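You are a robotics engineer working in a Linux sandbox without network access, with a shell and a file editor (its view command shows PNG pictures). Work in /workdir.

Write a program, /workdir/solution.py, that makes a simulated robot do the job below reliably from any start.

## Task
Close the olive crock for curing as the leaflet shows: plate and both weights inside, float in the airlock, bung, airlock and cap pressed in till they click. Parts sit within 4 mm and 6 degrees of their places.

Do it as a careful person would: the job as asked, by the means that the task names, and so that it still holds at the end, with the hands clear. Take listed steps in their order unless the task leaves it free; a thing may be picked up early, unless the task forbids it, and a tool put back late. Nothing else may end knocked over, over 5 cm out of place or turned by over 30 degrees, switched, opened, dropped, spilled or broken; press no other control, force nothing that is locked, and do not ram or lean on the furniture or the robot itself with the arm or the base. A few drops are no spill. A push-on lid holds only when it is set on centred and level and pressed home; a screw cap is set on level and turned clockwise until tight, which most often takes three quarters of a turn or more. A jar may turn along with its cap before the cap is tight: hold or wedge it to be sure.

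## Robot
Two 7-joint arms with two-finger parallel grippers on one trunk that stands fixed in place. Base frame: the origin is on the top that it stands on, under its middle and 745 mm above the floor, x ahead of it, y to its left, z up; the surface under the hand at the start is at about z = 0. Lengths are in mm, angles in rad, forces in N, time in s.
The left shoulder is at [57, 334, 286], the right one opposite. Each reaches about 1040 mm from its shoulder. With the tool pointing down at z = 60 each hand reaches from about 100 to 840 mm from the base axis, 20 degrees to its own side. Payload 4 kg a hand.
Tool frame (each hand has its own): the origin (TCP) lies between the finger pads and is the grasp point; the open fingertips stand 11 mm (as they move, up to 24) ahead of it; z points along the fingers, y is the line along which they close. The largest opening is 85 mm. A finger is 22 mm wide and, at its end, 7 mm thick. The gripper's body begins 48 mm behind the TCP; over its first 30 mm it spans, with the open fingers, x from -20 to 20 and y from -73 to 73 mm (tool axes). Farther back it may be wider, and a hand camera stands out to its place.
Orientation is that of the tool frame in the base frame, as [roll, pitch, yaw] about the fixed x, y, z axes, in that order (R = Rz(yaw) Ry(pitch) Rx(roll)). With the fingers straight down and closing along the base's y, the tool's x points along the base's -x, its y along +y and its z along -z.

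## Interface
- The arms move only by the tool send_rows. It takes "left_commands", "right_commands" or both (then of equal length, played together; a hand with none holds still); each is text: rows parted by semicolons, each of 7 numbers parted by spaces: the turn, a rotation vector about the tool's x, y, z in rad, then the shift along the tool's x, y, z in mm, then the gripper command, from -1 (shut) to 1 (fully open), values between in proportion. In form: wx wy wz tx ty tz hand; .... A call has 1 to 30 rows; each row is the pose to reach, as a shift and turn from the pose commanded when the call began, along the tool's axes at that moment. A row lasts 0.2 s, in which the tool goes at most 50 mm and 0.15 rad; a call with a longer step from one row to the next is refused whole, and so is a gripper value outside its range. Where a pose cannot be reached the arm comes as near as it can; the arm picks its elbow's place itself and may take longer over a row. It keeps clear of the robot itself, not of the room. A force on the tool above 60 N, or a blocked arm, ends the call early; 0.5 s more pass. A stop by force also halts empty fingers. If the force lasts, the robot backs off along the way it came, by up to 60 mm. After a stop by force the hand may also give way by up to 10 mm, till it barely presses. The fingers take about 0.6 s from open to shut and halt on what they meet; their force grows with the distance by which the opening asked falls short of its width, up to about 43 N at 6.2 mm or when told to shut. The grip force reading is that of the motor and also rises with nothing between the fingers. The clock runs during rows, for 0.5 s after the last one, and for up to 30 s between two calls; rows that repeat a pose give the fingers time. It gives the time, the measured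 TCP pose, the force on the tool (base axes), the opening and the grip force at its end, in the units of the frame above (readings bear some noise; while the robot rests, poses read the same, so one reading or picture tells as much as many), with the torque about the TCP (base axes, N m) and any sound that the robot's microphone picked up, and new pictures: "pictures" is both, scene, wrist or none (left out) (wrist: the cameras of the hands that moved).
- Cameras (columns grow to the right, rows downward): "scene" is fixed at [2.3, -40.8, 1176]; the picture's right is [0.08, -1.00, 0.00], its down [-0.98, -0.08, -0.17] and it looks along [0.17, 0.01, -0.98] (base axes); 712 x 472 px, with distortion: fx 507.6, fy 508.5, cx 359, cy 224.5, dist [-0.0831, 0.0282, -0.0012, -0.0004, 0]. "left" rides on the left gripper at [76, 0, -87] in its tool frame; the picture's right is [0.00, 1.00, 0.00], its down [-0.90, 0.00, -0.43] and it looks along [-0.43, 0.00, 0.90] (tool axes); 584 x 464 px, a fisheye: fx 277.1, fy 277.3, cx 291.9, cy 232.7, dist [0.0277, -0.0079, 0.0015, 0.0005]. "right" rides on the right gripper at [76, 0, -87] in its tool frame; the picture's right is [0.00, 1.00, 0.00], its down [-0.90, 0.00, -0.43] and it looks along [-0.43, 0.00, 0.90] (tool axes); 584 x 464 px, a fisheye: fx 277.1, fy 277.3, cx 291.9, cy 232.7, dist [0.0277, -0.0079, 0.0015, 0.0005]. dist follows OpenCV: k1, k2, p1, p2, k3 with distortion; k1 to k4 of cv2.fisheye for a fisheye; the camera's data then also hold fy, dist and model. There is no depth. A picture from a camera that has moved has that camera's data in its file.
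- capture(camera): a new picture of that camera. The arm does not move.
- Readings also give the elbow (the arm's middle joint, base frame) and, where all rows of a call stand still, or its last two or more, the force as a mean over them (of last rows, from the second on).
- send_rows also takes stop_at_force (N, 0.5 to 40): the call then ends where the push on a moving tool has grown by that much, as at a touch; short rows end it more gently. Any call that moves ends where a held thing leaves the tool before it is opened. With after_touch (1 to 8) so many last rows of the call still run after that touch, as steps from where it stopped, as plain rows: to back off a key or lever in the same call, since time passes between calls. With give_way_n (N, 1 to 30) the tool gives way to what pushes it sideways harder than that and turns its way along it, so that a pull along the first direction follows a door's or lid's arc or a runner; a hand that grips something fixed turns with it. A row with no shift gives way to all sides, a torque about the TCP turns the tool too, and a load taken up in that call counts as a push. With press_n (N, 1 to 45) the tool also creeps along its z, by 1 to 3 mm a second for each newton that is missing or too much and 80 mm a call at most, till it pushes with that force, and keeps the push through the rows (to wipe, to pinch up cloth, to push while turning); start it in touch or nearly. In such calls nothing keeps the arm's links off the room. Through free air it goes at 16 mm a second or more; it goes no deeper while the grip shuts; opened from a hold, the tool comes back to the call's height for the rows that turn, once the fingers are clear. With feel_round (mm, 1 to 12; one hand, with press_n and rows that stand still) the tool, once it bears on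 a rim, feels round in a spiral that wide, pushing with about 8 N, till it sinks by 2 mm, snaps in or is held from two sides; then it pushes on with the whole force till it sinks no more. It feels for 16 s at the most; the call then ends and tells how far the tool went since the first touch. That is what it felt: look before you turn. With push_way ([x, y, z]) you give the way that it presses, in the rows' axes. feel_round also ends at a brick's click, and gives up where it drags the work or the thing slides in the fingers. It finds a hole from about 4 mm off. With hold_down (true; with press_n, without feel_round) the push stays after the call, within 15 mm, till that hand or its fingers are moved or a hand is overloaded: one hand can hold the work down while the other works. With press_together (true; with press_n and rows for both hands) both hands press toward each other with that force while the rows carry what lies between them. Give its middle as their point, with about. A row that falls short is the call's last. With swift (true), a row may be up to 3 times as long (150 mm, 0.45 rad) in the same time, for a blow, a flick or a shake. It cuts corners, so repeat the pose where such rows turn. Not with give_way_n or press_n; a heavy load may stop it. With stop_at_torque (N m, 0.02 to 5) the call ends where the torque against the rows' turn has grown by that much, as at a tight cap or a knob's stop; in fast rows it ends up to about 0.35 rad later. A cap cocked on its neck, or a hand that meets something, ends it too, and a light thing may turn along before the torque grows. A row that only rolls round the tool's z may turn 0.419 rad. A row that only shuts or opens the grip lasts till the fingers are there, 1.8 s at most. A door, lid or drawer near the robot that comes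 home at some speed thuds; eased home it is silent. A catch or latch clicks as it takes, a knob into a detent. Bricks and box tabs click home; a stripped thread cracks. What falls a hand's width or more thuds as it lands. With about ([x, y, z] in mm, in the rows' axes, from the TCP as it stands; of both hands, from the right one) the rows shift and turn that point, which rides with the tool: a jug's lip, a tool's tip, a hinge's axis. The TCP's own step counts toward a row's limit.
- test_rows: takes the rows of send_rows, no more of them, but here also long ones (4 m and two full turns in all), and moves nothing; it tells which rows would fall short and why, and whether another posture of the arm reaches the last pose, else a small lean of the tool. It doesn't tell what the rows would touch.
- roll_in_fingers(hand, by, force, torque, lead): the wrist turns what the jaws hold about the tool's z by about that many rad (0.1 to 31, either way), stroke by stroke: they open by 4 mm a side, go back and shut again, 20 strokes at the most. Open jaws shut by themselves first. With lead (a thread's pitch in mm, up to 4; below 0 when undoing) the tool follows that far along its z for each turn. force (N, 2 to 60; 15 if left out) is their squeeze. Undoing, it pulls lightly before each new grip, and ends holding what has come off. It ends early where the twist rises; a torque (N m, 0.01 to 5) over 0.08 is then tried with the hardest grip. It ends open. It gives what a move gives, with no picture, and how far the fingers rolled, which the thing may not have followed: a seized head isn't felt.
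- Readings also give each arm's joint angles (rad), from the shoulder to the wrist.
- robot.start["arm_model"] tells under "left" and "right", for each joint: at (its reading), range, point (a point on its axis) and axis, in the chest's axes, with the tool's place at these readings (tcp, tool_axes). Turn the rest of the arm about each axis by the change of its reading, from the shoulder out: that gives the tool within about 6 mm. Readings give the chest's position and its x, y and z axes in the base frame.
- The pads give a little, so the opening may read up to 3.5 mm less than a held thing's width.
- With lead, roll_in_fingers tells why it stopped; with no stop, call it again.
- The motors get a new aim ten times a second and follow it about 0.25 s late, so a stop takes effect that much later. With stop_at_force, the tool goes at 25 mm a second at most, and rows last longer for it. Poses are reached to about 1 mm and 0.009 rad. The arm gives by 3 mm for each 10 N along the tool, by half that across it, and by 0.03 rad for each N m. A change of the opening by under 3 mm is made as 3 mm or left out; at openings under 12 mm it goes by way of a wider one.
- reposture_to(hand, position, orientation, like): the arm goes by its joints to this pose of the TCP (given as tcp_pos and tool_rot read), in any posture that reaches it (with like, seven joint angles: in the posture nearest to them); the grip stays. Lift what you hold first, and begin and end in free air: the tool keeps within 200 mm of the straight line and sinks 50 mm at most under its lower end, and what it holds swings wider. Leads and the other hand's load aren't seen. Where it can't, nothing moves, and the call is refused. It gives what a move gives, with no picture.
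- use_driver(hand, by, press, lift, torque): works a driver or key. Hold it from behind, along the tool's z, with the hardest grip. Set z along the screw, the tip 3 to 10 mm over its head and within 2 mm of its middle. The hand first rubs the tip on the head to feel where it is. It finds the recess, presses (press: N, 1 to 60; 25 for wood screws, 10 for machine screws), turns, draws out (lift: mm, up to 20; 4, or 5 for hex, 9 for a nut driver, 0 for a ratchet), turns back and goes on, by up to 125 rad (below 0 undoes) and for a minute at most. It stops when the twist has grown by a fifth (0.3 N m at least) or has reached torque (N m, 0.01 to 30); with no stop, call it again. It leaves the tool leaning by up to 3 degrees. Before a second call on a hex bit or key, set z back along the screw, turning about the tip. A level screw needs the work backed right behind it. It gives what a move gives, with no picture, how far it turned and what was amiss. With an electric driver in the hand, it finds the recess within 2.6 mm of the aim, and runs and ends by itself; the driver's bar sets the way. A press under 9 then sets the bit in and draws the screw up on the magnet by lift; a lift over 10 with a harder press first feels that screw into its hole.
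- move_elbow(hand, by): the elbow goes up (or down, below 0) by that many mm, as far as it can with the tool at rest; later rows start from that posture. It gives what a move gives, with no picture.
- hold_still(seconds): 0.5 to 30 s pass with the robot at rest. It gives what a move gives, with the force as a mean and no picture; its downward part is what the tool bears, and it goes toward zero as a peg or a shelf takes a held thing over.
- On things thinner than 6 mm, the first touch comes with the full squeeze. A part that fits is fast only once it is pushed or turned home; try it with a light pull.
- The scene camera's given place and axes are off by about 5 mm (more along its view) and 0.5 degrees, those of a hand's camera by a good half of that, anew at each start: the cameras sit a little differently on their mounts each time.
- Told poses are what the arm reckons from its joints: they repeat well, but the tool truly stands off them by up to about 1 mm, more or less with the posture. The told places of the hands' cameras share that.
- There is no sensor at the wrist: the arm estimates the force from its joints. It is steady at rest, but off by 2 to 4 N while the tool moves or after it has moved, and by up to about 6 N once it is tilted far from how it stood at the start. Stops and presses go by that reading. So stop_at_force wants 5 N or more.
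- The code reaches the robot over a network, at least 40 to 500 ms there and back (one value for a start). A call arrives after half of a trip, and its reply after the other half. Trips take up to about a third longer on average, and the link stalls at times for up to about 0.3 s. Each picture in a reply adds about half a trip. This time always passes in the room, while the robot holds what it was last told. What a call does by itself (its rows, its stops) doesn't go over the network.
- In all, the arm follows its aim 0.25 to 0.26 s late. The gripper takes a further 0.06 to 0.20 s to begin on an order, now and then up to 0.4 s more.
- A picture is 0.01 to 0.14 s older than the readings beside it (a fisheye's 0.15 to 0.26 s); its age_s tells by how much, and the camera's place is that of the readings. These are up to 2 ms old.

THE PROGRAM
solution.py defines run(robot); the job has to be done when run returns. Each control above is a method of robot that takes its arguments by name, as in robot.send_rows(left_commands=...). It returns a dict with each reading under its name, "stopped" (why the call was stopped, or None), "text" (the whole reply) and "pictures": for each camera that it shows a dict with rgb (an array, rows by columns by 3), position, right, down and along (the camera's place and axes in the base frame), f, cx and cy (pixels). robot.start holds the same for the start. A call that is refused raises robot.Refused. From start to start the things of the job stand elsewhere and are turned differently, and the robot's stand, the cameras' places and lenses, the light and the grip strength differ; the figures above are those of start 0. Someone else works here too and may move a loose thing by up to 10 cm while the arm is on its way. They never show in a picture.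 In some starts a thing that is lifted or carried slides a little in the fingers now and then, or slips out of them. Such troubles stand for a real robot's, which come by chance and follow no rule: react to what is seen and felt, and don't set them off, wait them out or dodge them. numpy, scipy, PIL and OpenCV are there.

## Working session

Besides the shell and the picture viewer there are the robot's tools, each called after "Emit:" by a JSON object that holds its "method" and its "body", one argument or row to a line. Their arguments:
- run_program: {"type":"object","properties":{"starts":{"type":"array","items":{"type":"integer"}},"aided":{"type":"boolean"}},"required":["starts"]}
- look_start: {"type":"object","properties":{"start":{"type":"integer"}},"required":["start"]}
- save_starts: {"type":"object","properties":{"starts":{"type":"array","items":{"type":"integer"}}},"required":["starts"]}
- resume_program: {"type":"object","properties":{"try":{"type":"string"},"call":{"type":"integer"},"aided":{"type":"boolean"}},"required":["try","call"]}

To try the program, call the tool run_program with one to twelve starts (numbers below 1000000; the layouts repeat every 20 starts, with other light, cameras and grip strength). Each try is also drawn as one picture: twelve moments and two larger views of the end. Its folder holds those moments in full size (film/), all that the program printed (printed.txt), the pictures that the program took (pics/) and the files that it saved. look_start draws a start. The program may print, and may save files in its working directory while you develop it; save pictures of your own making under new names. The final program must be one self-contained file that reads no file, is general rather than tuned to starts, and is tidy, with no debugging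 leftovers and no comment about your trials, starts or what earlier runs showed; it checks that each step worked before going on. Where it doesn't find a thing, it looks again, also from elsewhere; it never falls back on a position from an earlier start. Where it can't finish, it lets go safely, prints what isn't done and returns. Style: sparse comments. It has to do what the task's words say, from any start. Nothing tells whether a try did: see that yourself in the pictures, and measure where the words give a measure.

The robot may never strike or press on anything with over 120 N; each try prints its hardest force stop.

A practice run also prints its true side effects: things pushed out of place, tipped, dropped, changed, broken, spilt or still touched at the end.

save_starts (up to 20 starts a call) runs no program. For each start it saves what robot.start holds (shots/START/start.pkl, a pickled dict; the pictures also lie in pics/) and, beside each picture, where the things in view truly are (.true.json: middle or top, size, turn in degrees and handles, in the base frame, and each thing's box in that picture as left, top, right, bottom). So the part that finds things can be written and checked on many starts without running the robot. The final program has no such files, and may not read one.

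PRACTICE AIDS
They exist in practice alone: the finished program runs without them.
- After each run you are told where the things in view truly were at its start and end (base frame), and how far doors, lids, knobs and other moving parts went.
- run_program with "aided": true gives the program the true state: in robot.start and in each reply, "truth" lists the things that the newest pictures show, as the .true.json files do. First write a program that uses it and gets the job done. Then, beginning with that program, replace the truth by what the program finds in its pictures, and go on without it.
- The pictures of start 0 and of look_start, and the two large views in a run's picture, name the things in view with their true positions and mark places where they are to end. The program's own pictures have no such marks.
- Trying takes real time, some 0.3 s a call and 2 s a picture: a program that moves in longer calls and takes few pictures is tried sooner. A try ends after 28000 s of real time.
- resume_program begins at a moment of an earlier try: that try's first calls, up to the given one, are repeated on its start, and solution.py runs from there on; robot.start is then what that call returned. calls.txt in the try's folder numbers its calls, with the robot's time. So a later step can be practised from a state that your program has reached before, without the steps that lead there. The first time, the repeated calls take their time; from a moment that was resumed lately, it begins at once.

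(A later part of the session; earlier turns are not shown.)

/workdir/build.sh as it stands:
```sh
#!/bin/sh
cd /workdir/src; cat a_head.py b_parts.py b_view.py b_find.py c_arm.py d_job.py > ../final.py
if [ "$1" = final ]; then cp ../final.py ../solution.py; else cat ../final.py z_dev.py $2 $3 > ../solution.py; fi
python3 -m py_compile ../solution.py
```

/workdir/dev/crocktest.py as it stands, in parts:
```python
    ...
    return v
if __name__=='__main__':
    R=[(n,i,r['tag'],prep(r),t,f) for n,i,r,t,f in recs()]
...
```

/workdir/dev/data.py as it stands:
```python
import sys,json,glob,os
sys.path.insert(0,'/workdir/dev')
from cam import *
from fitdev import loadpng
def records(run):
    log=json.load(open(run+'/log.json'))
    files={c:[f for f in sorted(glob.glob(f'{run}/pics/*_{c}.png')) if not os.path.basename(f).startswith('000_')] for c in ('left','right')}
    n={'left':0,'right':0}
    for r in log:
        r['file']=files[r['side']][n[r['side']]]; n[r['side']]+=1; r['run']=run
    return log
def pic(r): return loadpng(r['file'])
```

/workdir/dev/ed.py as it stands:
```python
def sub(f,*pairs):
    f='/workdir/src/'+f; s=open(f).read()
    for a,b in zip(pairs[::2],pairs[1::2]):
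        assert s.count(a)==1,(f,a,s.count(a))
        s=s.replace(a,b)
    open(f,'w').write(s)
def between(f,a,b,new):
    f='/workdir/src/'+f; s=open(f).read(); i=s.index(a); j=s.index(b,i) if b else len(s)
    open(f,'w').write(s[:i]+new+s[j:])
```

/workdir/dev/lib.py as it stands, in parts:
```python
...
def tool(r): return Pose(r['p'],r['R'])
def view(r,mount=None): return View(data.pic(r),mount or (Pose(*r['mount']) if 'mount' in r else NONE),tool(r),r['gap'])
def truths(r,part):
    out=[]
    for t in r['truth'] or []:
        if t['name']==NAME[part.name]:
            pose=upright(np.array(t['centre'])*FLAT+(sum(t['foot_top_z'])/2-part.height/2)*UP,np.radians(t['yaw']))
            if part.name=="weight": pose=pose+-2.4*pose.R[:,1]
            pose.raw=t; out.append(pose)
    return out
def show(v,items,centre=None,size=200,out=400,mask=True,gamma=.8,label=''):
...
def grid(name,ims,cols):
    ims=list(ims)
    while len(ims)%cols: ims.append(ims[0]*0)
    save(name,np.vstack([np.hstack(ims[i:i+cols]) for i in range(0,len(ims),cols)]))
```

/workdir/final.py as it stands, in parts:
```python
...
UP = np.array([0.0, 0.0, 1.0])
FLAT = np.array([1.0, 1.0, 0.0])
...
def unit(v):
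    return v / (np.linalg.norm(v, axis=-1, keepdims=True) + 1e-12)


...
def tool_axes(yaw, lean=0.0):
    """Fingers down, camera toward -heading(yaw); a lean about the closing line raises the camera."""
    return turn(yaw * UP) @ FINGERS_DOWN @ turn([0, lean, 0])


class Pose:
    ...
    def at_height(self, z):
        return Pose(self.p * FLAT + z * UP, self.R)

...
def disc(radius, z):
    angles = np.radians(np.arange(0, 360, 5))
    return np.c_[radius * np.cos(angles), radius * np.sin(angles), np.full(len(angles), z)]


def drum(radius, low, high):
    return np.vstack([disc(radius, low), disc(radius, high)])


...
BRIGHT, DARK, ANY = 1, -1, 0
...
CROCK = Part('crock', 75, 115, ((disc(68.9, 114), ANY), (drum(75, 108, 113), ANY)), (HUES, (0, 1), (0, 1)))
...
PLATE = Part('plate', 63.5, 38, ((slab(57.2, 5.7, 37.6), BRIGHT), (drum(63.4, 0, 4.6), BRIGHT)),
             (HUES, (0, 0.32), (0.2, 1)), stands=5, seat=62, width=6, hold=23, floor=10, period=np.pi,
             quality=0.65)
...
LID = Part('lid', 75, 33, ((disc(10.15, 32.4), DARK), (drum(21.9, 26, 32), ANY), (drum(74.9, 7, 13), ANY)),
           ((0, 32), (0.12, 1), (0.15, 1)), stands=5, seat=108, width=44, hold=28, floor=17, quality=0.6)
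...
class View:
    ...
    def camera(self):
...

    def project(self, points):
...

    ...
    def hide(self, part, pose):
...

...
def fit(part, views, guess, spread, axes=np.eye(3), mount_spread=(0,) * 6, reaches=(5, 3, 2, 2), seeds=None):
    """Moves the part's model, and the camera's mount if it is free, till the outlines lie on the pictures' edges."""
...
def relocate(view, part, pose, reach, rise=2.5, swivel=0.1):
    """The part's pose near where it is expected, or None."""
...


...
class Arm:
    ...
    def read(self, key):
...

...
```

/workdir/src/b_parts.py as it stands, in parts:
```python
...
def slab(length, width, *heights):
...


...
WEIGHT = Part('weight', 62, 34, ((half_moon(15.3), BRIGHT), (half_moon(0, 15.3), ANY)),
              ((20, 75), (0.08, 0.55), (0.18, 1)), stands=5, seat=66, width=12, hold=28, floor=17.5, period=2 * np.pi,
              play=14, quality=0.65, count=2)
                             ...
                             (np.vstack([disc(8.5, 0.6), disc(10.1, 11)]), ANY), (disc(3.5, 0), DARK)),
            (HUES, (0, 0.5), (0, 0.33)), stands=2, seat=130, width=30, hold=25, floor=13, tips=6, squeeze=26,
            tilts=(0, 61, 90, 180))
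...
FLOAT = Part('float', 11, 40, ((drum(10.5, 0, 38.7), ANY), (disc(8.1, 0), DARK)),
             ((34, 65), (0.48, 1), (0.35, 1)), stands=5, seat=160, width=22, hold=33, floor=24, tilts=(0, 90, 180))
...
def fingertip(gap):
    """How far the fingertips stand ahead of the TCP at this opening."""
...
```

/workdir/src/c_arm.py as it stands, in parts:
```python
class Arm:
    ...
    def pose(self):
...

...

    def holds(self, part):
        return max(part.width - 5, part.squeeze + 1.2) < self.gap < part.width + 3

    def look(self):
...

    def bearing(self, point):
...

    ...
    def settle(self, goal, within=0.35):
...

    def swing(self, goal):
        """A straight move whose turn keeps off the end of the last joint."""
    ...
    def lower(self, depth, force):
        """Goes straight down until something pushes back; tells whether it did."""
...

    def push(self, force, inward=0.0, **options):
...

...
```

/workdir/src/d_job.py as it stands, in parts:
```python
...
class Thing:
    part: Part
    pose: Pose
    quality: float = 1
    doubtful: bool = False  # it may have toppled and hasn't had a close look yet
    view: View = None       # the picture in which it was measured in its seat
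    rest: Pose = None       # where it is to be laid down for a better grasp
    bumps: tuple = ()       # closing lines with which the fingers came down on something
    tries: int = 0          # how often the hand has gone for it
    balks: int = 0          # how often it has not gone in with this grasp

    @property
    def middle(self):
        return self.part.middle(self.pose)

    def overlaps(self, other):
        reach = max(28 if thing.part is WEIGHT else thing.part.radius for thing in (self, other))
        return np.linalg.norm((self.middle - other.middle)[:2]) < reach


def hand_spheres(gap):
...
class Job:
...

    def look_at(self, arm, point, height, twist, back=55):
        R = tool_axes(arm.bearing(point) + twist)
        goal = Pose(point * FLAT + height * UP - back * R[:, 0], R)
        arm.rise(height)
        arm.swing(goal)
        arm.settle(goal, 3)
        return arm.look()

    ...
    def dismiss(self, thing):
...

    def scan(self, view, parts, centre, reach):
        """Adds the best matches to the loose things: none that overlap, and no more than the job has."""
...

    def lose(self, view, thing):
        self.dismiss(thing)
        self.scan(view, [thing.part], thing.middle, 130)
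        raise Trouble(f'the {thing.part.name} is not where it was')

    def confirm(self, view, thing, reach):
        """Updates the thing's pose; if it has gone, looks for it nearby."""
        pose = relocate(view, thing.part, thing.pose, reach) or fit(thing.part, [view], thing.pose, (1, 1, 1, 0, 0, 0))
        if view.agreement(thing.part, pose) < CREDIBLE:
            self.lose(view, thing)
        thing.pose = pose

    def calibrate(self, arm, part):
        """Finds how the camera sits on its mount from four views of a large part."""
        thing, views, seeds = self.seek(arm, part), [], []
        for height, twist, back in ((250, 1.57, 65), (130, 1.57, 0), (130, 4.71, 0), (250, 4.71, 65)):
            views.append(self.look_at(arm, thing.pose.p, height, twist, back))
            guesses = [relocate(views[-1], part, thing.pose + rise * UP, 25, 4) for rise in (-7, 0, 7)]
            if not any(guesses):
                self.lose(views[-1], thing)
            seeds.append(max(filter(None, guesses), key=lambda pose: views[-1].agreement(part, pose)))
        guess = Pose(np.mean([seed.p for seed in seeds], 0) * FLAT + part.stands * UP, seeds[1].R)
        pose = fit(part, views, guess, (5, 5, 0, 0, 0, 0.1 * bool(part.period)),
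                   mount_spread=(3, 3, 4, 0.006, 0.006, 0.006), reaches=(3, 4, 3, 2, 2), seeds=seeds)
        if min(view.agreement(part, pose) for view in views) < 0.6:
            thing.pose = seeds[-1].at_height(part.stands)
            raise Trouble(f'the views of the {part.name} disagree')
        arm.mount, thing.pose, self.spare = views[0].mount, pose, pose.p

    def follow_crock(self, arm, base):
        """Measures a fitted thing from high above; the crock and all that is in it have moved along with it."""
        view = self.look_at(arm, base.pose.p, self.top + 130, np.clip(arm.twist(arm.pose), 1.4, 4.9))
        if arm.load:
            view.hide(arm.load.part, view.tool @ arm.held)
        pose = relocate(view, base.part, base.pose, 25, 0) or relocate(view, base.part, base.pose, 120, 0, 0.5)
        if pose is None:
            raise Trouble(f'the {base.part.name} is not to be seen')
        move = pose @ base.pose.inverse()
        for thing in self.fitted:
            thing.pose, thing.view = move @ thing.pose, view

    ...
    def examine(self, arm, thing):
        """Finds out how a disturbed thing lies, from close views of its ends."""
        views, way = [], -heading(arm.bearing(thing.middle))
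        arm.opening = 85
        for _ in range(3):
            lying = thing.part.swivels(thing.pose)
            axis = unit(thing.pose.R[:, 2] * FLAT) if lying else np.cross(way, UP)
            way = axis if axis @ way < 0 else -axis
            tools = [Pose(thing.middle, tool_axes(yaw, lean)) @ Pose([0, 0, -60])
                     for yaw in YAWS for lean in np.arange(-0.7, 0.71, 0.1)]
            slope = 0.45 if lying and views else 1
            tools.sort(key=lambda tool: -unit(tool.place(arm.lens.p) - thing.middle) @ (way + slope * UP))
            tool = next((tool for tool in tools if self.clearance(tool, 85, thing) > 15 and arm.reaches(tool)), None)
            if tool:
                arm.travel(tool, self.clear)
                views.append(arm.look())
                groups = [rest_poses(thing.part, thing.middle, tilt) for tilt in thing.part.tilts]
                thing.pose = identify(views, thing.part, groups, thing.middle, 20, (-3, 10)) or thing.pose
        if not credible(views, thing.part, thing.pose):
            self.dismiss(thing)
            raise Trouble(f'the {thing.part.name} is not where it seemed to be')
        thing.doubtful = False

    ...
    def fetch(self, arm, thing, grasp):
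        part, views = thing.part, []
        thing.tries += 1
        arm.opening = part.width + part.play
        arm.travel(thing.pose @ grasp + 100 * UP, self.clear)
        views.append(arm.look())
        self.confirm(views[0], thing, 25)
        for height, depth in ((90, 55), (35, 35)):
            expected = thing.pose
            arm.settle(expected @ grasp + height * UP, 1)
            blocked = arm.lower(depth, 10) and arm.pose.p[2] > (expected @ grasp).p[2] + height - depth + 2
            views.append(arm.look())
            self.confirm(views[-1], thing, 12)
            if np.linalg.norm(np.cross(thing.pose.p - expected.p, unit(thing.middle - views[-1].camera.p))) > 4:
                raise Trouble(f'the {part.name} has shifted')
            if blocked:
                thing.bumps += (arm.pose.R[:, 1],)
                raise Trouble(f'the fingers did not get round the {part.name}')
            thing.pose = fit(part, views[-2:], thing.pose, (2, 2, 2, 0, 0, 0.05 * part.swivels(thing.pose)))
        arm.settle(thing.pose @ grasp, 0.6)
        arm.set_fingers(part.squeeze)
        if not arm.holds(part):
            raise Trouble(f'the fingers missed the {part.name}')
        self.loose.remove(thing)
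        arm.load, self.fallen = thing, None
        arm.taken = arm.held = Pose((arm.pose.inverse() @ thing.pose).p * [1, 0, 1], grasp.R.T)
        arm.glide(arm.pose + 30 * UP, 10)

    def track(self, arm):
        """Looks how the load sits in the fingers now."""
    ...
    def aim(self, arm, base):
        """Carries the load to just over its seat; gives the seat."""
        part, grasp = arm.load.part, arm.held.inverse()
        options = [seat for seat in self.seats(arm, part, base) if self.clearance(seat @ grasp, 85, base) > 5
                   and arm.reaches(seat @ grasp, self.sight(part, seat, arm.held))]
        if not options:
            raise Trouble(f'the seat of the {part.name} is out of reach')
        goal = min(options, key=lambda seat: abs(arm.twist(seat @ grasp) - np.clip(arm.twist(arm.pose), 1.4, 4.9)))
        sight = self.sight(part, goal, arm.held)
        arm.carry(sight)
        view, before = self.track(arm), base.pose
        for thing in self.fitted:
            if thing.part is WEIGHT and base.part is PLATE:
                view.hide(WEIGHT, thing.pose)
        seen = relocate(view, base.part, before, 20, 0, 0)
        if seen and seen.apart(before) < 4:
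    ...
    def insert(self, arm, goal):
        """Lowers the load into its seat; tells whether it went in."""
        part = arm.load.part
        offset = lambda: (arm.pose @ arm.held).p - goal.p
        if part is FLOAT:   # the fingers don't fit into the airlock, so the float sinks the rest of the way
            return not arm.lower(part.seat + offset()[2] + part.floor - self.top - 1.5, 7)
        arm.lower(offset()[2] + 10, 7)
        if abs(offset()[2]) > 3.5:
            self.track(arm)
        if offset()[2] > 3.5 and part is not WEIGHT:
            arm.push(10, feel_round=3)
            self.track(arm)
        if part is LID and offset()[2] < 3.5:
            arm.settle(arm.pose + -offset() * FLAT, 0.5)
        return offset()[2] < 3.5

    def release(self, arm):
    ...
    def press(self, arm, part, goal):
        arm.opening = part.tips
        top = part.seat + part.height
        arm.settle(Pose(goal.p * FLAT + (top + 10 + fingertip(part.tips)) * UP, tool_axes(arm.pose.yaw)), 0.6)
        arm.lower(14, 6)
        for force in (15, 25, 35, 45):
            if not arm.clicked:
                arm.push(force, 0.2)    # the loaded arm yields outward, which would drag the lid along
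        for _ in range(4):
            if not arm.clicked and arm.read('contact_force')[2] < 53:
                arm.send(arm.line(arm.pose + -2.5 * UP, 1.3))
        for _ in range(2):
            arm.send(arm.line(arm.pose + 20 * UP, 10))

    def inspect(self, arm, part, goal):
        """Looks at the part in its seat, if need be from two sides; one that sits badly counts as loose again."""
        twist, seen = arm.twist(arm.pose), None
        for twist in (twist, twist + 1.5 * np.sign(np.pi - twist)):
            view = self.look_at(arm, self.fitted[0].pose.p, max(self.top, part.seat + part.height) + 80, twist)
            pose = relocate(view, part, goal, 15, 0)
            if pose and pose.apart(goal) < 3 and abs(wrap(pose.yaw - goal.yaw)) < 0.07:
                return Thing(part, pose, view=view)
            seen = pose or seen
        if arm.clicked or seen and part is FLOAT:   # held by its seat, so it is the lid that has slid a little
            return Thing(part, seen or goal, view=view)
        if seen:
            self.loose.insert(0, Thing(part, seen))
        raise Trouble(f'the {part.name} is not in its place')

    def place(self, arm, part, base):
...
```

```bash
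cd /workdir; for r in runs/026_*; do echo == $r; awk '/PLAN lid/{f=1} /DONE lid/{print; f=0} f' $r/out.txt | grep -E "find.*(crock|lid t0 r15)|track|inserted|DONE" | cut -c1-110;  grep -B4 "PLAN lid" $r/out.txt | grep -E "crock|mount" | cut -c1-110; done
```

```text
== runs/026_start69
   track #35 [1.2, -0.1, 38.8] foot-seat 36.7 gap 42.4 err=[-0.4, 0.1, 0.5]
   find #35 crock t0 r20: 0.50 [396.4, 192.5, 0.0] err=[-0.6, -0.5, 0.0]
   track #36 [1.2, -0.1, 39.0] foot-seat 15.9 gap 42.4 err=[-0.7, -0.1, 0.7]
   inserted True off [-0.1, -0.3, -0.1] foot-seat -0.1
   find #37 lid t0 r15: 0.58 [395.8, 193.3, 108.0] err=[-0.2, 0.3, 0.0]
 279.2 DONE lid off [-0.3, 0.7, 0.0]
  mount right [3.45 0.69 5.22] [ 0.02 -0.17 -0.22]
   find #31 crock t0 r25: 0.64 [396.1, 192.7, 0.0] err=[-0.9, -0.3, 0.0]
== runs/026_start70
   track #33 [-1.0, -0.1, 39.3] foot-seat 36.2 gap 42.5 err=[-0.5, 1.4, 0.5]
   find #33 crock t0 r20: 0.49 [382.9, -88.3, 0.0] err=[-0.1, 2.7, 0.0]
   track #34 [-1.0, -0.1, 39.3] foot-seat 15.8 gap 42.5 err=[-0.1, 1.0, 0.2]
   inserted True off [-0.3, 0.4, -0.1] foot-seat -0.1
   find #35 lid t0 r15: 0.57 [383.5, -91.4, 108.0] err=[0.5, 0.6, 0.0]
 276.4 DONE lid off [0.9, -1.1, 0.0]
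  mount right [ 2.11 -1.31 -2.88] [-0.07 -0.08 -0.19]
   find #29 crock t0 r25: 0.60 [382.8, -90.7, 0.0] err=[-0.2, 0.3, 0.0]
== runs/026_start71
   track #51 [0.9, 0.1, 38.8] foot-seat 36.4 gap 42.3 err=[-0.4, -0.8, -0.5]
   find #51 crock t0 r20: 0.52 [392.5, 167.0, 0.0] err=[-0.5, -1.0, 0.0]
   track #52 [1.2, 0.0, 45.5] foot-seat 10.0 gap 42.3 err=[-0.3, -1.0, 0.4]
   track #53 [1.4, 0.1, 45.6] foot-seat 15.1 gap 42.3 err=[-0.3, -0.5, 0.0]
   inserted True off [0.0, 0.1, 0.2] foot-seat 0.2
   find #54 lid t0 r15: 0.56 [392.2, 167.5, 108.0] err=[0.2, -0.5, 0.0]
 440.6 DONE lid off [-0.4, 0.5, 0.0]
  mount right [ 1.51  0.72 -3.32] [ 0.04  0.04 -0.02]
   find #47 crock t0 r25: 0.66 [392.7, 167.3, 0.0] err=[-0.3, -0.7, 0.0]
== runs/026_start72
   track #35 [1.0, 0.5, 38.8] foot-seat 36.8 gap 42.5 err=[0.1, 0.2, 0.3]
   find #35 crock t0 r20: 0.54 [388.3, 120.1, 0.0] err=[-0.7, -0.9, 0.0]
   track #36 [1.1, 0.5, 38.7] foot-seat 16.0 gap 42.5 err=[0.1, 0.1, 0.2]
   inserted True off [-0.2, 0.3, 0.0] foot-seat 0.0
   find #37 lid t0 r15: 0.64 [387.3, 121.5, 108.0] err=[0.3, 0.5, 0.0]
 280.1 DONE lid off [-0.9, 1.2, 0.0]
  mount right [-1.29 -2.8  -0.62] [-0.29 -0.04  0.09]
   find #31 crock t0 r25: 0.72 [388.4, 121.1, 0.0] err=[-0.6, 0.1, 0.0]
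== runs/026_start73
   track #35 [0.7, -0.6, 39.4] foot-seat 36.1 gap 44.0 err=[-0.7, -1.0, 0.4]
   find #35 crock t0 r20: 0.48 [339.6, -147.1, 0.0] err=[-1.4, -0.1, 0.0]
   track #36 [0.8, -0.8, 39.3] foot-seat 16.5 gap 44.0 err=[-1.1, -0.8, 0.3]
   inserted True off [-0.5, 0.0, 0.1] foot-seat 0.1
   find #37 lid t0 r15: 0.60 [340.3, -149.9, 108.0] err=[-0.7, -0.9, 0.0]
 318.2 DONE lid off [-0.1, -0.3, 0.0]
  mount right [-1.02  0.63 -1.11] [-0.1  -0.15  0.24]
   find #31 crock t0 r25: 0.63 [340.5, -149.6, 0.0] err=[-0.5, -2.6, 0.0]
== runs/026_start74
   track #33 [-0.4, -0.8, 38.6] foot-seat 37.5 gap 42.4 err=[0.6, -0.7, -0.1]
   find #33 crock t0 r20: 0.54 [386.8, 109.7, 0.0] err=[0.8, -1.3, 0.0]
   track #34 [-0.4, -1.0, 38.8] foot-seat 15.4 gap 42.4 err=[0.5, -0.9, 0.1]
   inserted True off [-0.0, -0.0, -0.2] foot-seat -0.2
   find #35 lid t0 r15: 0.67 [387.0, 108.8, 108.0] err=[1.0, -1.2, 0.0]
 265.6 DONE lid off [0.6, -1.0, 0.0]
  mount right [ 0.26 -2.27 -2.98] [-0.05  0.05  0.19]
   find #29 crock t0 r25: 0.69 [386.1, 109.6, 0.0] err=[0.1, -1.4, 0.0]
== runs/026_start75
   track #33 [-0.3, 0.1, 38.9] foot-seat 36.6 gap 42.5 err=[1.2, -0.2, 1.2]
   find #33 crock t0 r20: 0.47 [386.0, -80.8, 0.0] err=[1.0, 1.2, 0.0]
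   track #34 [-0.4, 0.1, 39.0] foot-seat 15.9 gap 42.5 err=[1.4, -0.3, 0.6]
   inserted True off [0.4, 0.1, 0.7] foot-seat 0.7
   find #35 lid t0 r15: 0.65 [387.4, -82.7, 108.0] err=[1.4, -0.7, 0.0]
 317.2 DONE lid off [1.5, -0.0, 0.0]
  mount right [-0.13 -2.65 -0.95] [ 0.24 -0.07  0.05]
   find #29 crock t0 r25: 0.67 [386.1, -82.8, 0.0] err=[1.1, -0.8, 0.0]
== runs/026_start76
   track #33 [-0.2, 0.1, 38.4] foot-seat 36.2 gap 42.4 err=[0.3, -0.8, -0.4]
   find #33 crock t0 r20: 0.46 [374.9, 6.1, 0.0] err=[-0.1, -0.9, 0.0]
   track #34 [-0.2, 0.1, 38.6] foot-seat 16.0 gap 42.4 err=[0.3, -0.7, -0.2]
   inserted True off [-0.1, 0.5, -0.1] foot-seat -0.1
   find #35 lid t0 r15: 0.65 [375.6, 6.4, 108.0] err=[-0.4, -0.6, 0.0]
 299.5 DONE lid off [0.5, -0.1, 0.0]
  mount right [ 2.6   1.19 -2.03] [-0.27  0.13 -0.09]
   find #29 crock t0 r25: 0.66 [375.2, 6.6, 0.0] err=[0.2, -0.4, 0.0]
```

```bash
cd /workdir; cat > dev/t1.py <<'E'
exec(open('/workdir/dev/lib.py').read())
ims=[]
for run,k in (('026_start73',31),('026_start70',33),('026_start73',35)):
    r=data.records('/workdir/runs/'+run)[k]; v=view(r); t=truths(r,CROCK)[0].at_height(0)
    if r['held']: v.hide(LID,v.tool@Pose(*r['held']))
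    p=relocate(v,CROCK,t,20,0,0); print(p.p-t.p)
    ims.append(show(v,[(CROCK,p)],centre=v.project(p.p+114*UP),size=290,out=520,gamma=.6))
grid('a',ims,3)
E
python3 dev/t1.py
```

```text
[-0.49564406 -2.5818492   0.        ]
[-0.12580363  2.70371655  0.        ]
[-1.40638717 -1.89425611  0.        ]
```

View /workdir/view/a.png

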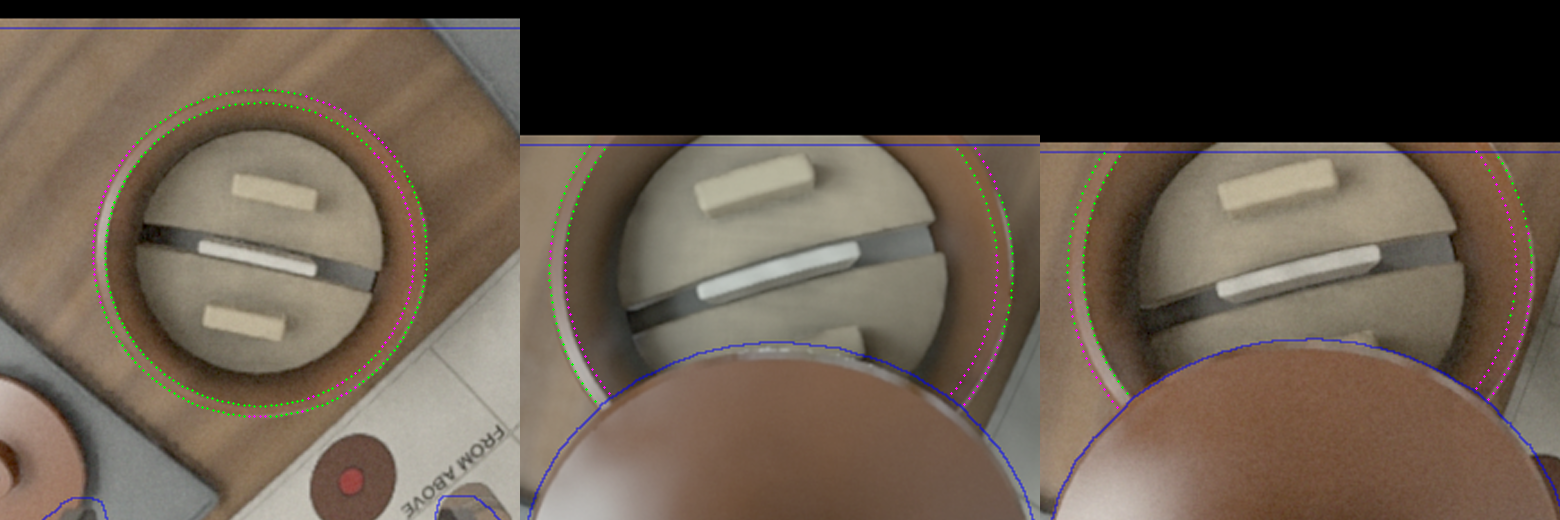

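```bash
cd /workdir; cat > dev/t2.py <<'E'
exec(open('/workdir/dev/lib.py').read())
import pickle
from multiprocessing import Pool
runs=sorted(sum([glob.glob('/workdir/runs/0%d_*'%k) for k in (19,20,21,22,23,24,25,26)],[]))
V={'cur':CROCK.pieces,
   'outer':((drum(75,108,113),ANY),),
   'inner':((disc(68.9,114),ANY),),
   'in70':((disc(69.7,114),ANY),(drum(75,108,113),ANY)),
   'in68':((disc(68.2,112),ANY),(drum(75,108,113),ANY)),
   'indark':((disc(68.9,114),DARK),(drum(75,108,113),ANY)),
}
def work(run):
    out=[]
    try: recs=data.records(run)
    except Exception: return out
    for k,r in enumerate(recs):
        if r['tag'].startswith('follow_crock') and 'mount' in r and not r['held']:
            t=truths(r,CROCK); lid=truths(r,LID)
            if not t or any(l.p[2]>60 for l in lid): continue
            t=t[0].at_height(0); v=view(r)
            res={}
            p0=relocate(v,CROCK,t+[1,-1,0],20,0,0)
            if p0 is None: continue
            for n,pc in V.items():
                res[n]=(fit(replace(CROCK,pieces=pc),[v],p0,(3,3,0,0,0,0)).p-t.p)[:2]
            out.append((run[-11:],k,r['side'],res))
    return out
if __name__=='__main__':
    R=sum(Pool(8).map(work,runs),[])
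    print(len(R))
    for side in('left','right'):
      for n in V:
        e=np.array([r[3][n] for r in R if r[2]==side]); m=e.mean(0)
        d=np.linalg.norm(e-m,axis=1)
        print(side,n,len(e),m.round(2),e.std(0).round(2),np.sort(d)[-4:].round(1))
E
nproc; time python3 dev/t2.py
```

```text
2
53
left cur 28 [ 0.16 -0.06] [0.5  0.51] [1.1 1.2 1.3 1.3]
left outer 28 [ 0.15 -0.07] [0.5  0.51] [1.1 1.2 1.2 1.3]
left inner 28 [ 0.15 -0.07] [0.5  0.51] [1.2 1.2 1.3 1.4]
left in70 28 [0.53 0.29] [0.52 0.59] [1.2 1.2 1.3 1.6]
left in68 28 [ 0.1 -0.1] [0.5  0.49] [1.  1.2 1.3 1.3]
left indark 28 [ 0.16 -0.07] [0.5  0.51] [1.1 1.2 1.3 1.3]
right cur 25 [-0.01 -0.38] [0.61 0.78] [1.3 1.7 2.2 2.2]
right outer 25 [ 0.39 -0.28] [1.04 0.95] [2.  2.1 2.5 3.1]
right inner 25 [ 0.03 -0.41] [0.56 0.75] [1.2 1.5 1.9 2.2]
right in70 25 [0.64 0.08] [0.64 0.75] [1.3 1.4 1.9 2.3]
right in68 25 [-0.46 -0.85] [1.   0.87] [1.9 2.2 2.8 3.7]
right indark 25 [-0.03 -0.39] [0.59 0.8 ] [1.3 1.6 2.2 2.3]
real	0m3.121s
user	0m5.589s
sys	0m0.354s
```

```bash
cd /workdir; grep -E "find.*plate" runs/026_start71/out.txt | head -32 | cut -c1-200; cat > dev/t1.py <<'E'
exec(open('/workdir/dev/lib.py').read())
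R=data.records('/workdir/runs/026_start71')
ims=[]
for k in (7,8,9):
    r=R[k]; v=view(r); t=truths(r,PLATE)[0]; print(k,r['tag'],t.p,np.degrees(t.yaw))
    ims.append(show(v,[(PLATE,t)],size=300,out=500,gamma=.8))
grid('a',ims,3)
E
python3 dev/t1.py
```

```text
   find #1 plate t0 r380: 0.88 [332.0, 570.0, 0.1] err=[3.0, 1.0, -4.9] yaw=-2.4; 0.52 [432.4, 427.4, 3.2] err=[103.4, -141.6, -1.8] yaw=-32.3; 0.43 [277.2, 416.3, 3.9] err=[-51.8, -152.7, -1.1] yaw=3
   find #2 plate t0 r25: 0.90 [330.6, 568.1, 1.0] err=[1.6, -0.9, -4.0] yaw=0.1
   find #2 plate t0 r25: 0.91 [330.6, 568.1, 1.2] err=[1.6, -0.9, -3.8] yaw=0.1
   find #2 plate t0 r25: 0.90 [330.6, 568.1, 1.4] err=[1.6, -0.9, -3.6] yaw=0.2
   find #3 plate t0 r25: 0.70 [330.3, 568.5, 0.4] err=[1.3, -0.5, -4.6] yaw=-0.2
   find #3 plate t0 r25: 0.88 [330.3, 568.5, 0.5] err=[1.3, -0.5, -4.5] yaw=-0.3
   find #3 plate t0 r25: 0.73 [330.4, 568.5, 0.5] err=[1.4, -0.5, -4.5] yaw=-0.4
   find #4 plate t0 r25: 0.70 [326.9, 571.1, 0.2] err=[-2.1, 2.1, -4.8] yaw=-0.9
   find #4 plate t0 r25: 0.88 [326.9, 571.1, 0.3] err=[-2.1, 2.1, -4.7] yaw=-0.9
   find #4 plate t0 r25: 0.71 [326.9, 571.1, 0.3] err=[-2.1, 2.1, -4.7] yaw=-0.8
   find #5 plate t0 r25: 0.92 [327.1, 571.3, 1.3] err=[-1.9, 2.3, -3.7] yaw=-0.7
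   find #5 plate t0 r25: 0.93 [327.1, 571.3, 1.5] err=[-1.9, 2.3, -3.5] yaw=-0.7
   find #5 plate t0 r25: 0.92 [327.1, 571.3, 1.7] err=[-1.9, 2.3, -3.3] yaw=-0.7
   find #7 plate t0 r25: 0.88 [328.8, 569.5, 5.1] err=[-0.2, 0.5, 0.1] yaw=-0.2
   find #8 plate t0 r12: 
   find #8 plate t0 r130: 0.83 [320.9, 506.6, 4.3] err=[-0.1, -1.4, -0.7] yaw=-77.1
   find #9 plate t0 r25: 0.71 [320.6, 508.4, 5.0] err=[-0.4, 0.4, -0.0] yaw=-70.7
   find #10 plate t0 r12: 0.71 [320.7, 508.3, 4.4] err=[-0.3, 0.3, -0.6] yaw=-73.6
   find #11 plate t0 r12: 0.70 [320.3, 508.1, 4.6] err=[-0.7, 0.1, -0.4] yaw=-79.7
   find #12 plate t0 r25: 0.70 [320.5, 508.5, 4.3] err=[-0.5, 0.5, -0.7] yaw=-73.5
   find #13 plate t0 r12: 0.71 [320.6, 508.6, 4.5] err=[-0.4, 0.6, -0.5] yaw=-79.1
   find #14 plate t0 r12: 0.70 [320.2, 508.3, 4.3] err=[-0.8, 0.3, -0.7] yaw=-78.3
   find #15 plate t0 r25: 0.70 [320.4, 508.2, 5.0] err=[-0.6, 0.2, 0.0] yaw=-72.6
   find #16 plate t0 r12: 0.70 [320.3, 508.4, 4.6] err=[-0.7, 0.4, -0.4] yaw=-77.8
   find #17 plate t0 r12: 0.70 [320.3, 508.2, 4.7] err=[-0.7, 0.2, -0.3] yaw=-76.8
   find #18 plate t0 r380: 0.84 [321.3, 509.6, 4.2] err=[1.3, 1.6, -0.8] yaw=-4.3; 0.45 [276.3, 416.5, 4.8] err=[-43.7, -91.5, -0.2] yaw=12.5; 0.43 [433.9, 433.8, 4.3] err=[113.9, -74.2, -0.7] yaw=-1.
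   find #19 plate t0 r25: 0.87 [320.4, 508.1, 5.1] err=[0.4, 0.1, 0.1] yaw=-1.9
   find #20 plate t0 r12: 0.82 [320.3, 508.1, 4.7] err=[0.3, 0.1, -0.3] yaw=-0.6
   find #21 plate t0 r12: 0.85 [320.6, 508.0, 4.8] err=[0.6, 0.0, -0.2] yaw=-0.1
   find #22 plate t0 r80: 
   find #22 plate t0 r80: 
   find #22 plate t0 r80: 
7 fetch<place plate [329. 569.   5.] -59.999999999999986
8 fetch<place plate [321. 508.   5.] -58.99999999999999
9 fetch<place plate [321. 508.   5.] -58.99999999999999
```

View /workdir/view/a.png

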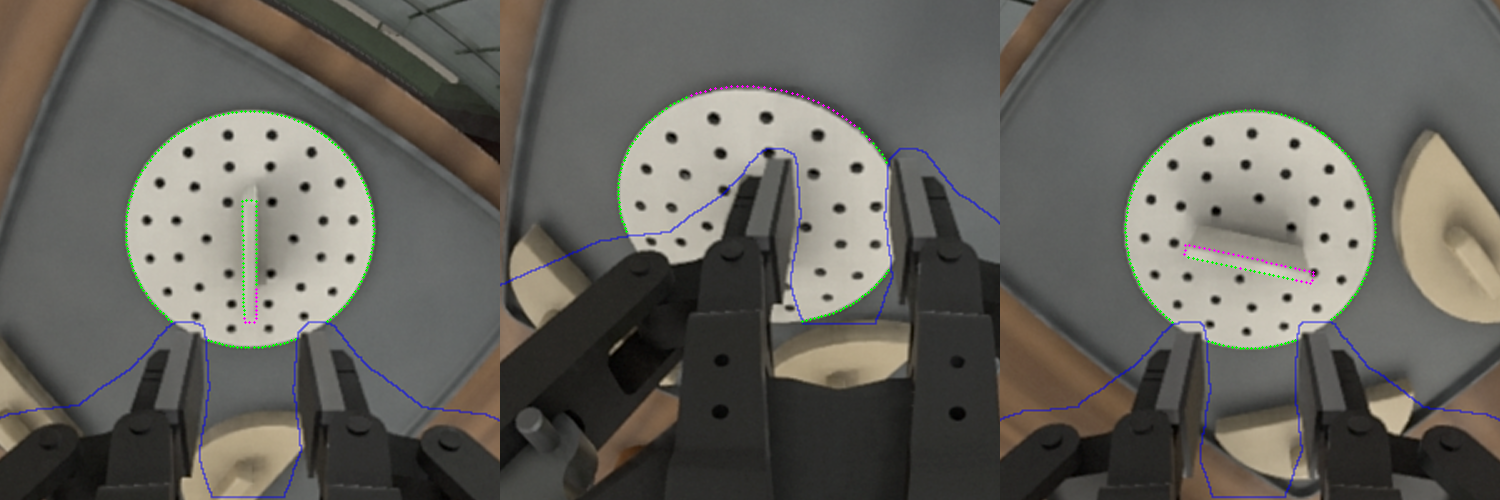

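```bash
cd /workdir; awk '/PLAN float/{f=1} f' runs/026_start75/out.txt | sed "s/\['stops so far: 1, the hardest at 60 N'\]//; s/'stops so far: 1, the hardest at 60 N', //" | grep -E "force'|track|inserted|did not|PLAN|DONE|press_n|held" | cut -c1-150
```

```text
 471.6 PLAN float at [339.0, -506.0, 4.0] tilt 0 lean 0 relay False twist 4.49 room 72
   491.5 right {'stop_at_force': 10} p=[342.9, -504.5, 85.1] F=[-0.5, 1.1, 1.5] gap=44.5 
   495.9 right {'stop_at_force': 10} p=[343.1, -504.3, 52.1] F=[-1.4, 1.0, 1.9] gap=44.5 
   held [0.2, 0.0, 47.6] gap 21.5 from [343.3, -504.5, 4.4] err=[0.3, -1.5, -0.6]
   track #55 [0.1, -0.1, 46.0] foot-seat 76.9 gap 20.8 err=[1.3, -1.0, 0.9]
   track #56 [-0.1, -0.3, 46.0] foot-seat 54.2 gap 20.8 err=[1.0, -1.0, 0.0]
   519.1 right {'stop_at_force': 7} p=[386.5, -81.6, 229.6] F=[-1.7, 0.1, 2.1] gap=20.8 ["stopped in row 6 (right hand): the force on the tool changed
   inserted False off [0.8, 0.0, 23.6] foot-seat 23.6
the float did not go in
   track #57 [-0.1, -0.1, 46.0] foot-seat 74.5 gap 20.8 err=[0.6, -0.8, 0.5]
   track #58 [-0.1, -0.2, 46.1] foot-seat 53.4 gap 20.8 err=[1.1, -0.3, 0.7]
   534.2 right {'stop_at_force': 7} p=[386.3, -80.6, 229.5] F=[-1.2, 1.2, 3.5] gap=20.8 
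   inserted True off [0.5, 0.4, 23.4] foot-seat 23.4
 541.4 DONE float off [1.3, 0.3, 0.0]
 541.4 PLAN cap at [452.0, -423.0, 3.0] tilt 0 lean 0 relay False twist 1.54 room 21
   561.5 right {'stop_at_force': 10} p=[456.2, -420.1, 64.6] F=[-2.3, 0.0, 1.5] gap=65.5 
   565.8 right {'stop_at_force': 10} p=[455.6, -420.8, 29.9] F=[-1.3, 1.3, 1.6] gap=65.5 
   held [-0.1, 0.0, 25.4] gap 43.2 from [455.3, -420.6, 5.5] err=[0.3, -0.6, 0.5]
   track #63 [-0.9, -0.1, 27.6] foot-seat 36.0 gap 42.8 err=[-0.0, -0.7, 0.4]
   track #64 [-1.2, -0.1, 27.8] foot-seat 16.8 gap 42.8 err=[-0.1, -0.9, 0.1]
   594.1 right {'stop_at_force': 7} p=[385.9, -82.6, 233.4] F=[-1.0, 0.8, 3.0] gap=42.8 ["stopped in row 3 (right hand): the force on the tool changed
   track #65 [-0.8, -0.1, 27.2] foot-seat 9.2 gap 42.8 err=[0.1, -0.8, 0.4]
   597.9 right {'press_n': 10, 'feel_round': 3} p=[385.6, -82.4, 226.7] F=[-1.1, 0.7, 3.7] gap=42.8 ['the right tool went since the first touch: [-0.5
   track #66 [-0.6, -0.2, 25.9] foot-seat 3.8 gap 42.8 err=[0.7, -0.7, 1.1] TILT=5
   inserted False off [0.7, 0.2, 3.8] foot-seat 3.8
the cap did not go in
   track #67 [-0.6, -0.0, 26.2] foot-seat 38.0 gap 42.8 err=[0.4, -1.2, 1.3] TILT=5
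   track #68 [-0.5, -0.2, 25.7] foot-seat 16.9 gap 42.8 err=[1.2, -0.8, 1.8] TILT=5
   610.8 right {'stop_at_force': 7} p=[385.6, -82.1, 226.3] F=[-0.7, 0.4, 3.4] gap=42.8 ["stopped in row 4 (right hand): the force on the tool changed
   track #69 [-0.5, -0.1, 25.8] foot-seat 3.5 gap 42.8 err=[0.8, -0.8, 1.3] TILT=4
   inserted True off [0.6, 0.3, 3.5] foot-seat 3.5
   618.0 right {'stop_at_force': 6} p=[385.3, -81.6, 237.3] F=[-1.7, 1.5, 2.3] gap=13.5 ["stopped in row 4 (right hand): the force on the tool changed
   620.4 right {'press_n': 15} p=[384.8, -81.9, 237.0] F=[-0.7, 2.1, 16.1] gap=13.5 
   622.9 right {'press_n': 25} p=[384.5, -81.8, 235.8] F=[-2.6, 0.1, 24.6] gap=13.5 ['heard: snap', 'stops so far: 1, the hardest at 60 N']
 629.7 DONE cap off [0.1, -0.9, 0.0]
```

```bash
cd /workdir; cat > dev/e1.py <<'E'
import sys; sys.path.insert(0,'/workdir/dev')
from ed import *
sub('b_parts.py','floor=13, tips=6,','floor=13, tips=13,')
sub('d_job.py',
'''    def lose(self, view, thing):
        self.dismiss(thing)
        self.scan(view, [thing.part], thing.middle, 130)
''','''    def lose(self, arm, thing):
        self.dismiss(thing)
        self.scan(self.look_at(arm, thing.middle, self.clear + 20), [thing.part], thing.middle, 130)
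''',
'''    def confirm(self, view, thing, reach):
        """Updates the thing's pose; if it has gone, looks for it nearby."""
''','''    def confirm(self, arm, thing, reach):
        """Takes a picture and updates the thing's pose; if it has gone, looks for it nearby."""
        view = arm.look()
''',
'''            self.lose(view, thing)
        thing.pose = pose
''','''            self.lose(arm, thing)
        thing.pose = pose
        return view
''',
'self.lose(views[-1], thing)','self.lose(arm, thing)',
'''    def look_at(self, arm, point, height, twist, back=55):
        R = tool_axes(arm.bearing(point) + twist)
''','''    def look_at(self, arm, point, height, twist=None, back=55):
        R = tool_axes(arm.bearing(point) + (twist or arm.easy_twist))
''',
'self.top + 130, np.clip(arm.twist(arm.pose), 1.4, 4.9))','self.top + 130)',
'abs(arm.twist(seat @ grasp) - np.clip(arm.twist(arm.pose), 1.4, 4.9))','abs(arm.twist(seat @ grasp) - arm.easy_twist)',
'''        part, views = thing.part, []
        thing.tries += 1
''','''        part = thing.part
        thing.tries += 1
''',
'''        views.append(arm.look())
        self.confirm(views[0], thing, 25)
''','''        views = [self.confirm(arm, thing, 25)]
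''',
'''            views.append(arm.look())
            self.confirm(views[-1], thing, 12)
            if np.linalg.norm(np.cross(thing.pose.p - expected.p, unit(thing.middle - views[-1].camera.p))) > 4:
''','''            views.append(self.confirm(arm, thing, 12))
            sight = unit(thing.middle - views[-1].camera.p)
            if np.linalg.norm(np.cross(thing.pose.p - expected.p, sight)) > 4:
''',
'''        if part is FLOAT:   # the fingers don't fit into the airlock, so the float sinks the rest of the way
            return not arm.lower(part.seat + offset()[2] + part.floor - self.top - 1.5, 7)
        arm.lower(offset()[2] + 10, 7)
        if abs(offset()[2]) > 3.5:
            self.track(arm)
        if offset()[2] > 3.5 and part is not WEIGHT:
            arm.push(10, feel_round=3)
            self.track(arm)
        if part is LID and offset()[2] < 3.5:
            arm.settle(arm.pose + -offset() * FLAT, 0.5)
        return offset()[2] < 3.5
''','''        seated = lambda: offset()[2] < (5 if part.tips else 3.5)
        if part is FLOAT:   # the fingers don't fit into the airlock, so the float sinks the rest of the way
            arm.lower(arm.lowest - self.top - 1.5, 7)
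            return seated() or arm.lowest < self.top + 3.5
        arm.lower(offset()[2] + 10, 7)
        if abs(offset()[2]) > 3.5:
            self.track(arm)
        if not seated() and part is not WEIGHT:
            arm.push(10, feel_round=3)
            self.track(arm)
        if part is LID and seated():
            arm.settle(arm.pose + -offset() * FLAT, 0.5)
        return seated()
''',
'''        arm.opening = part.tips
        top = part.seat + part.height
        arm.settle(Pose(goal.p * FLAT + (top + 10 + fingertip(part.tips)) * UP, tool_axes(arm.pose.yaw)), 0.6)
''','''        """Pushes with the fingertips, side by side as seen from the shoulder, harder and harder till it clicks."""
        arm.opening = part.tips
        over = Pose(goal.p + (part.height + 10 + fingertip(part.tips)) * UP, tool_axes(arm.bearing(goal.p) + np.pi))
        arm.swing(over + 8 * UP)
        arm.settle(over, 0.6)
''',
'arm.push(force, 0.2) ','arm.push(force, 0.12)',
'''        twist, seen = arm.twist(arm.pose), None
        for twist in (twist, twist + 1.5 * np.sign(np.pi - twist)):
''','''        first, seen = arm.twist(arm.pose), None
        for twist in (first, first + (1.5 if first < np.pi else -1.5)):
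''')
sub('c_arm.py','''    def holds(self, part):''','''    @property
    def lowest(self):
        return self.pose.place(slab(22, self.gap, fingertip(self.gap)))[:, 2].min()

    @property
    def easy_twist(self):
        return np.clip(self.twist(self.pose), 1.4, 4.9)

    def holds(self, part):''')
E
python3 dev/e1.py; ./build.sh; grep -n "swing" src/d_job.py
```

```text
70:        arm.swing(goal)
381:        arm.swing(over + 8 * UP)
```

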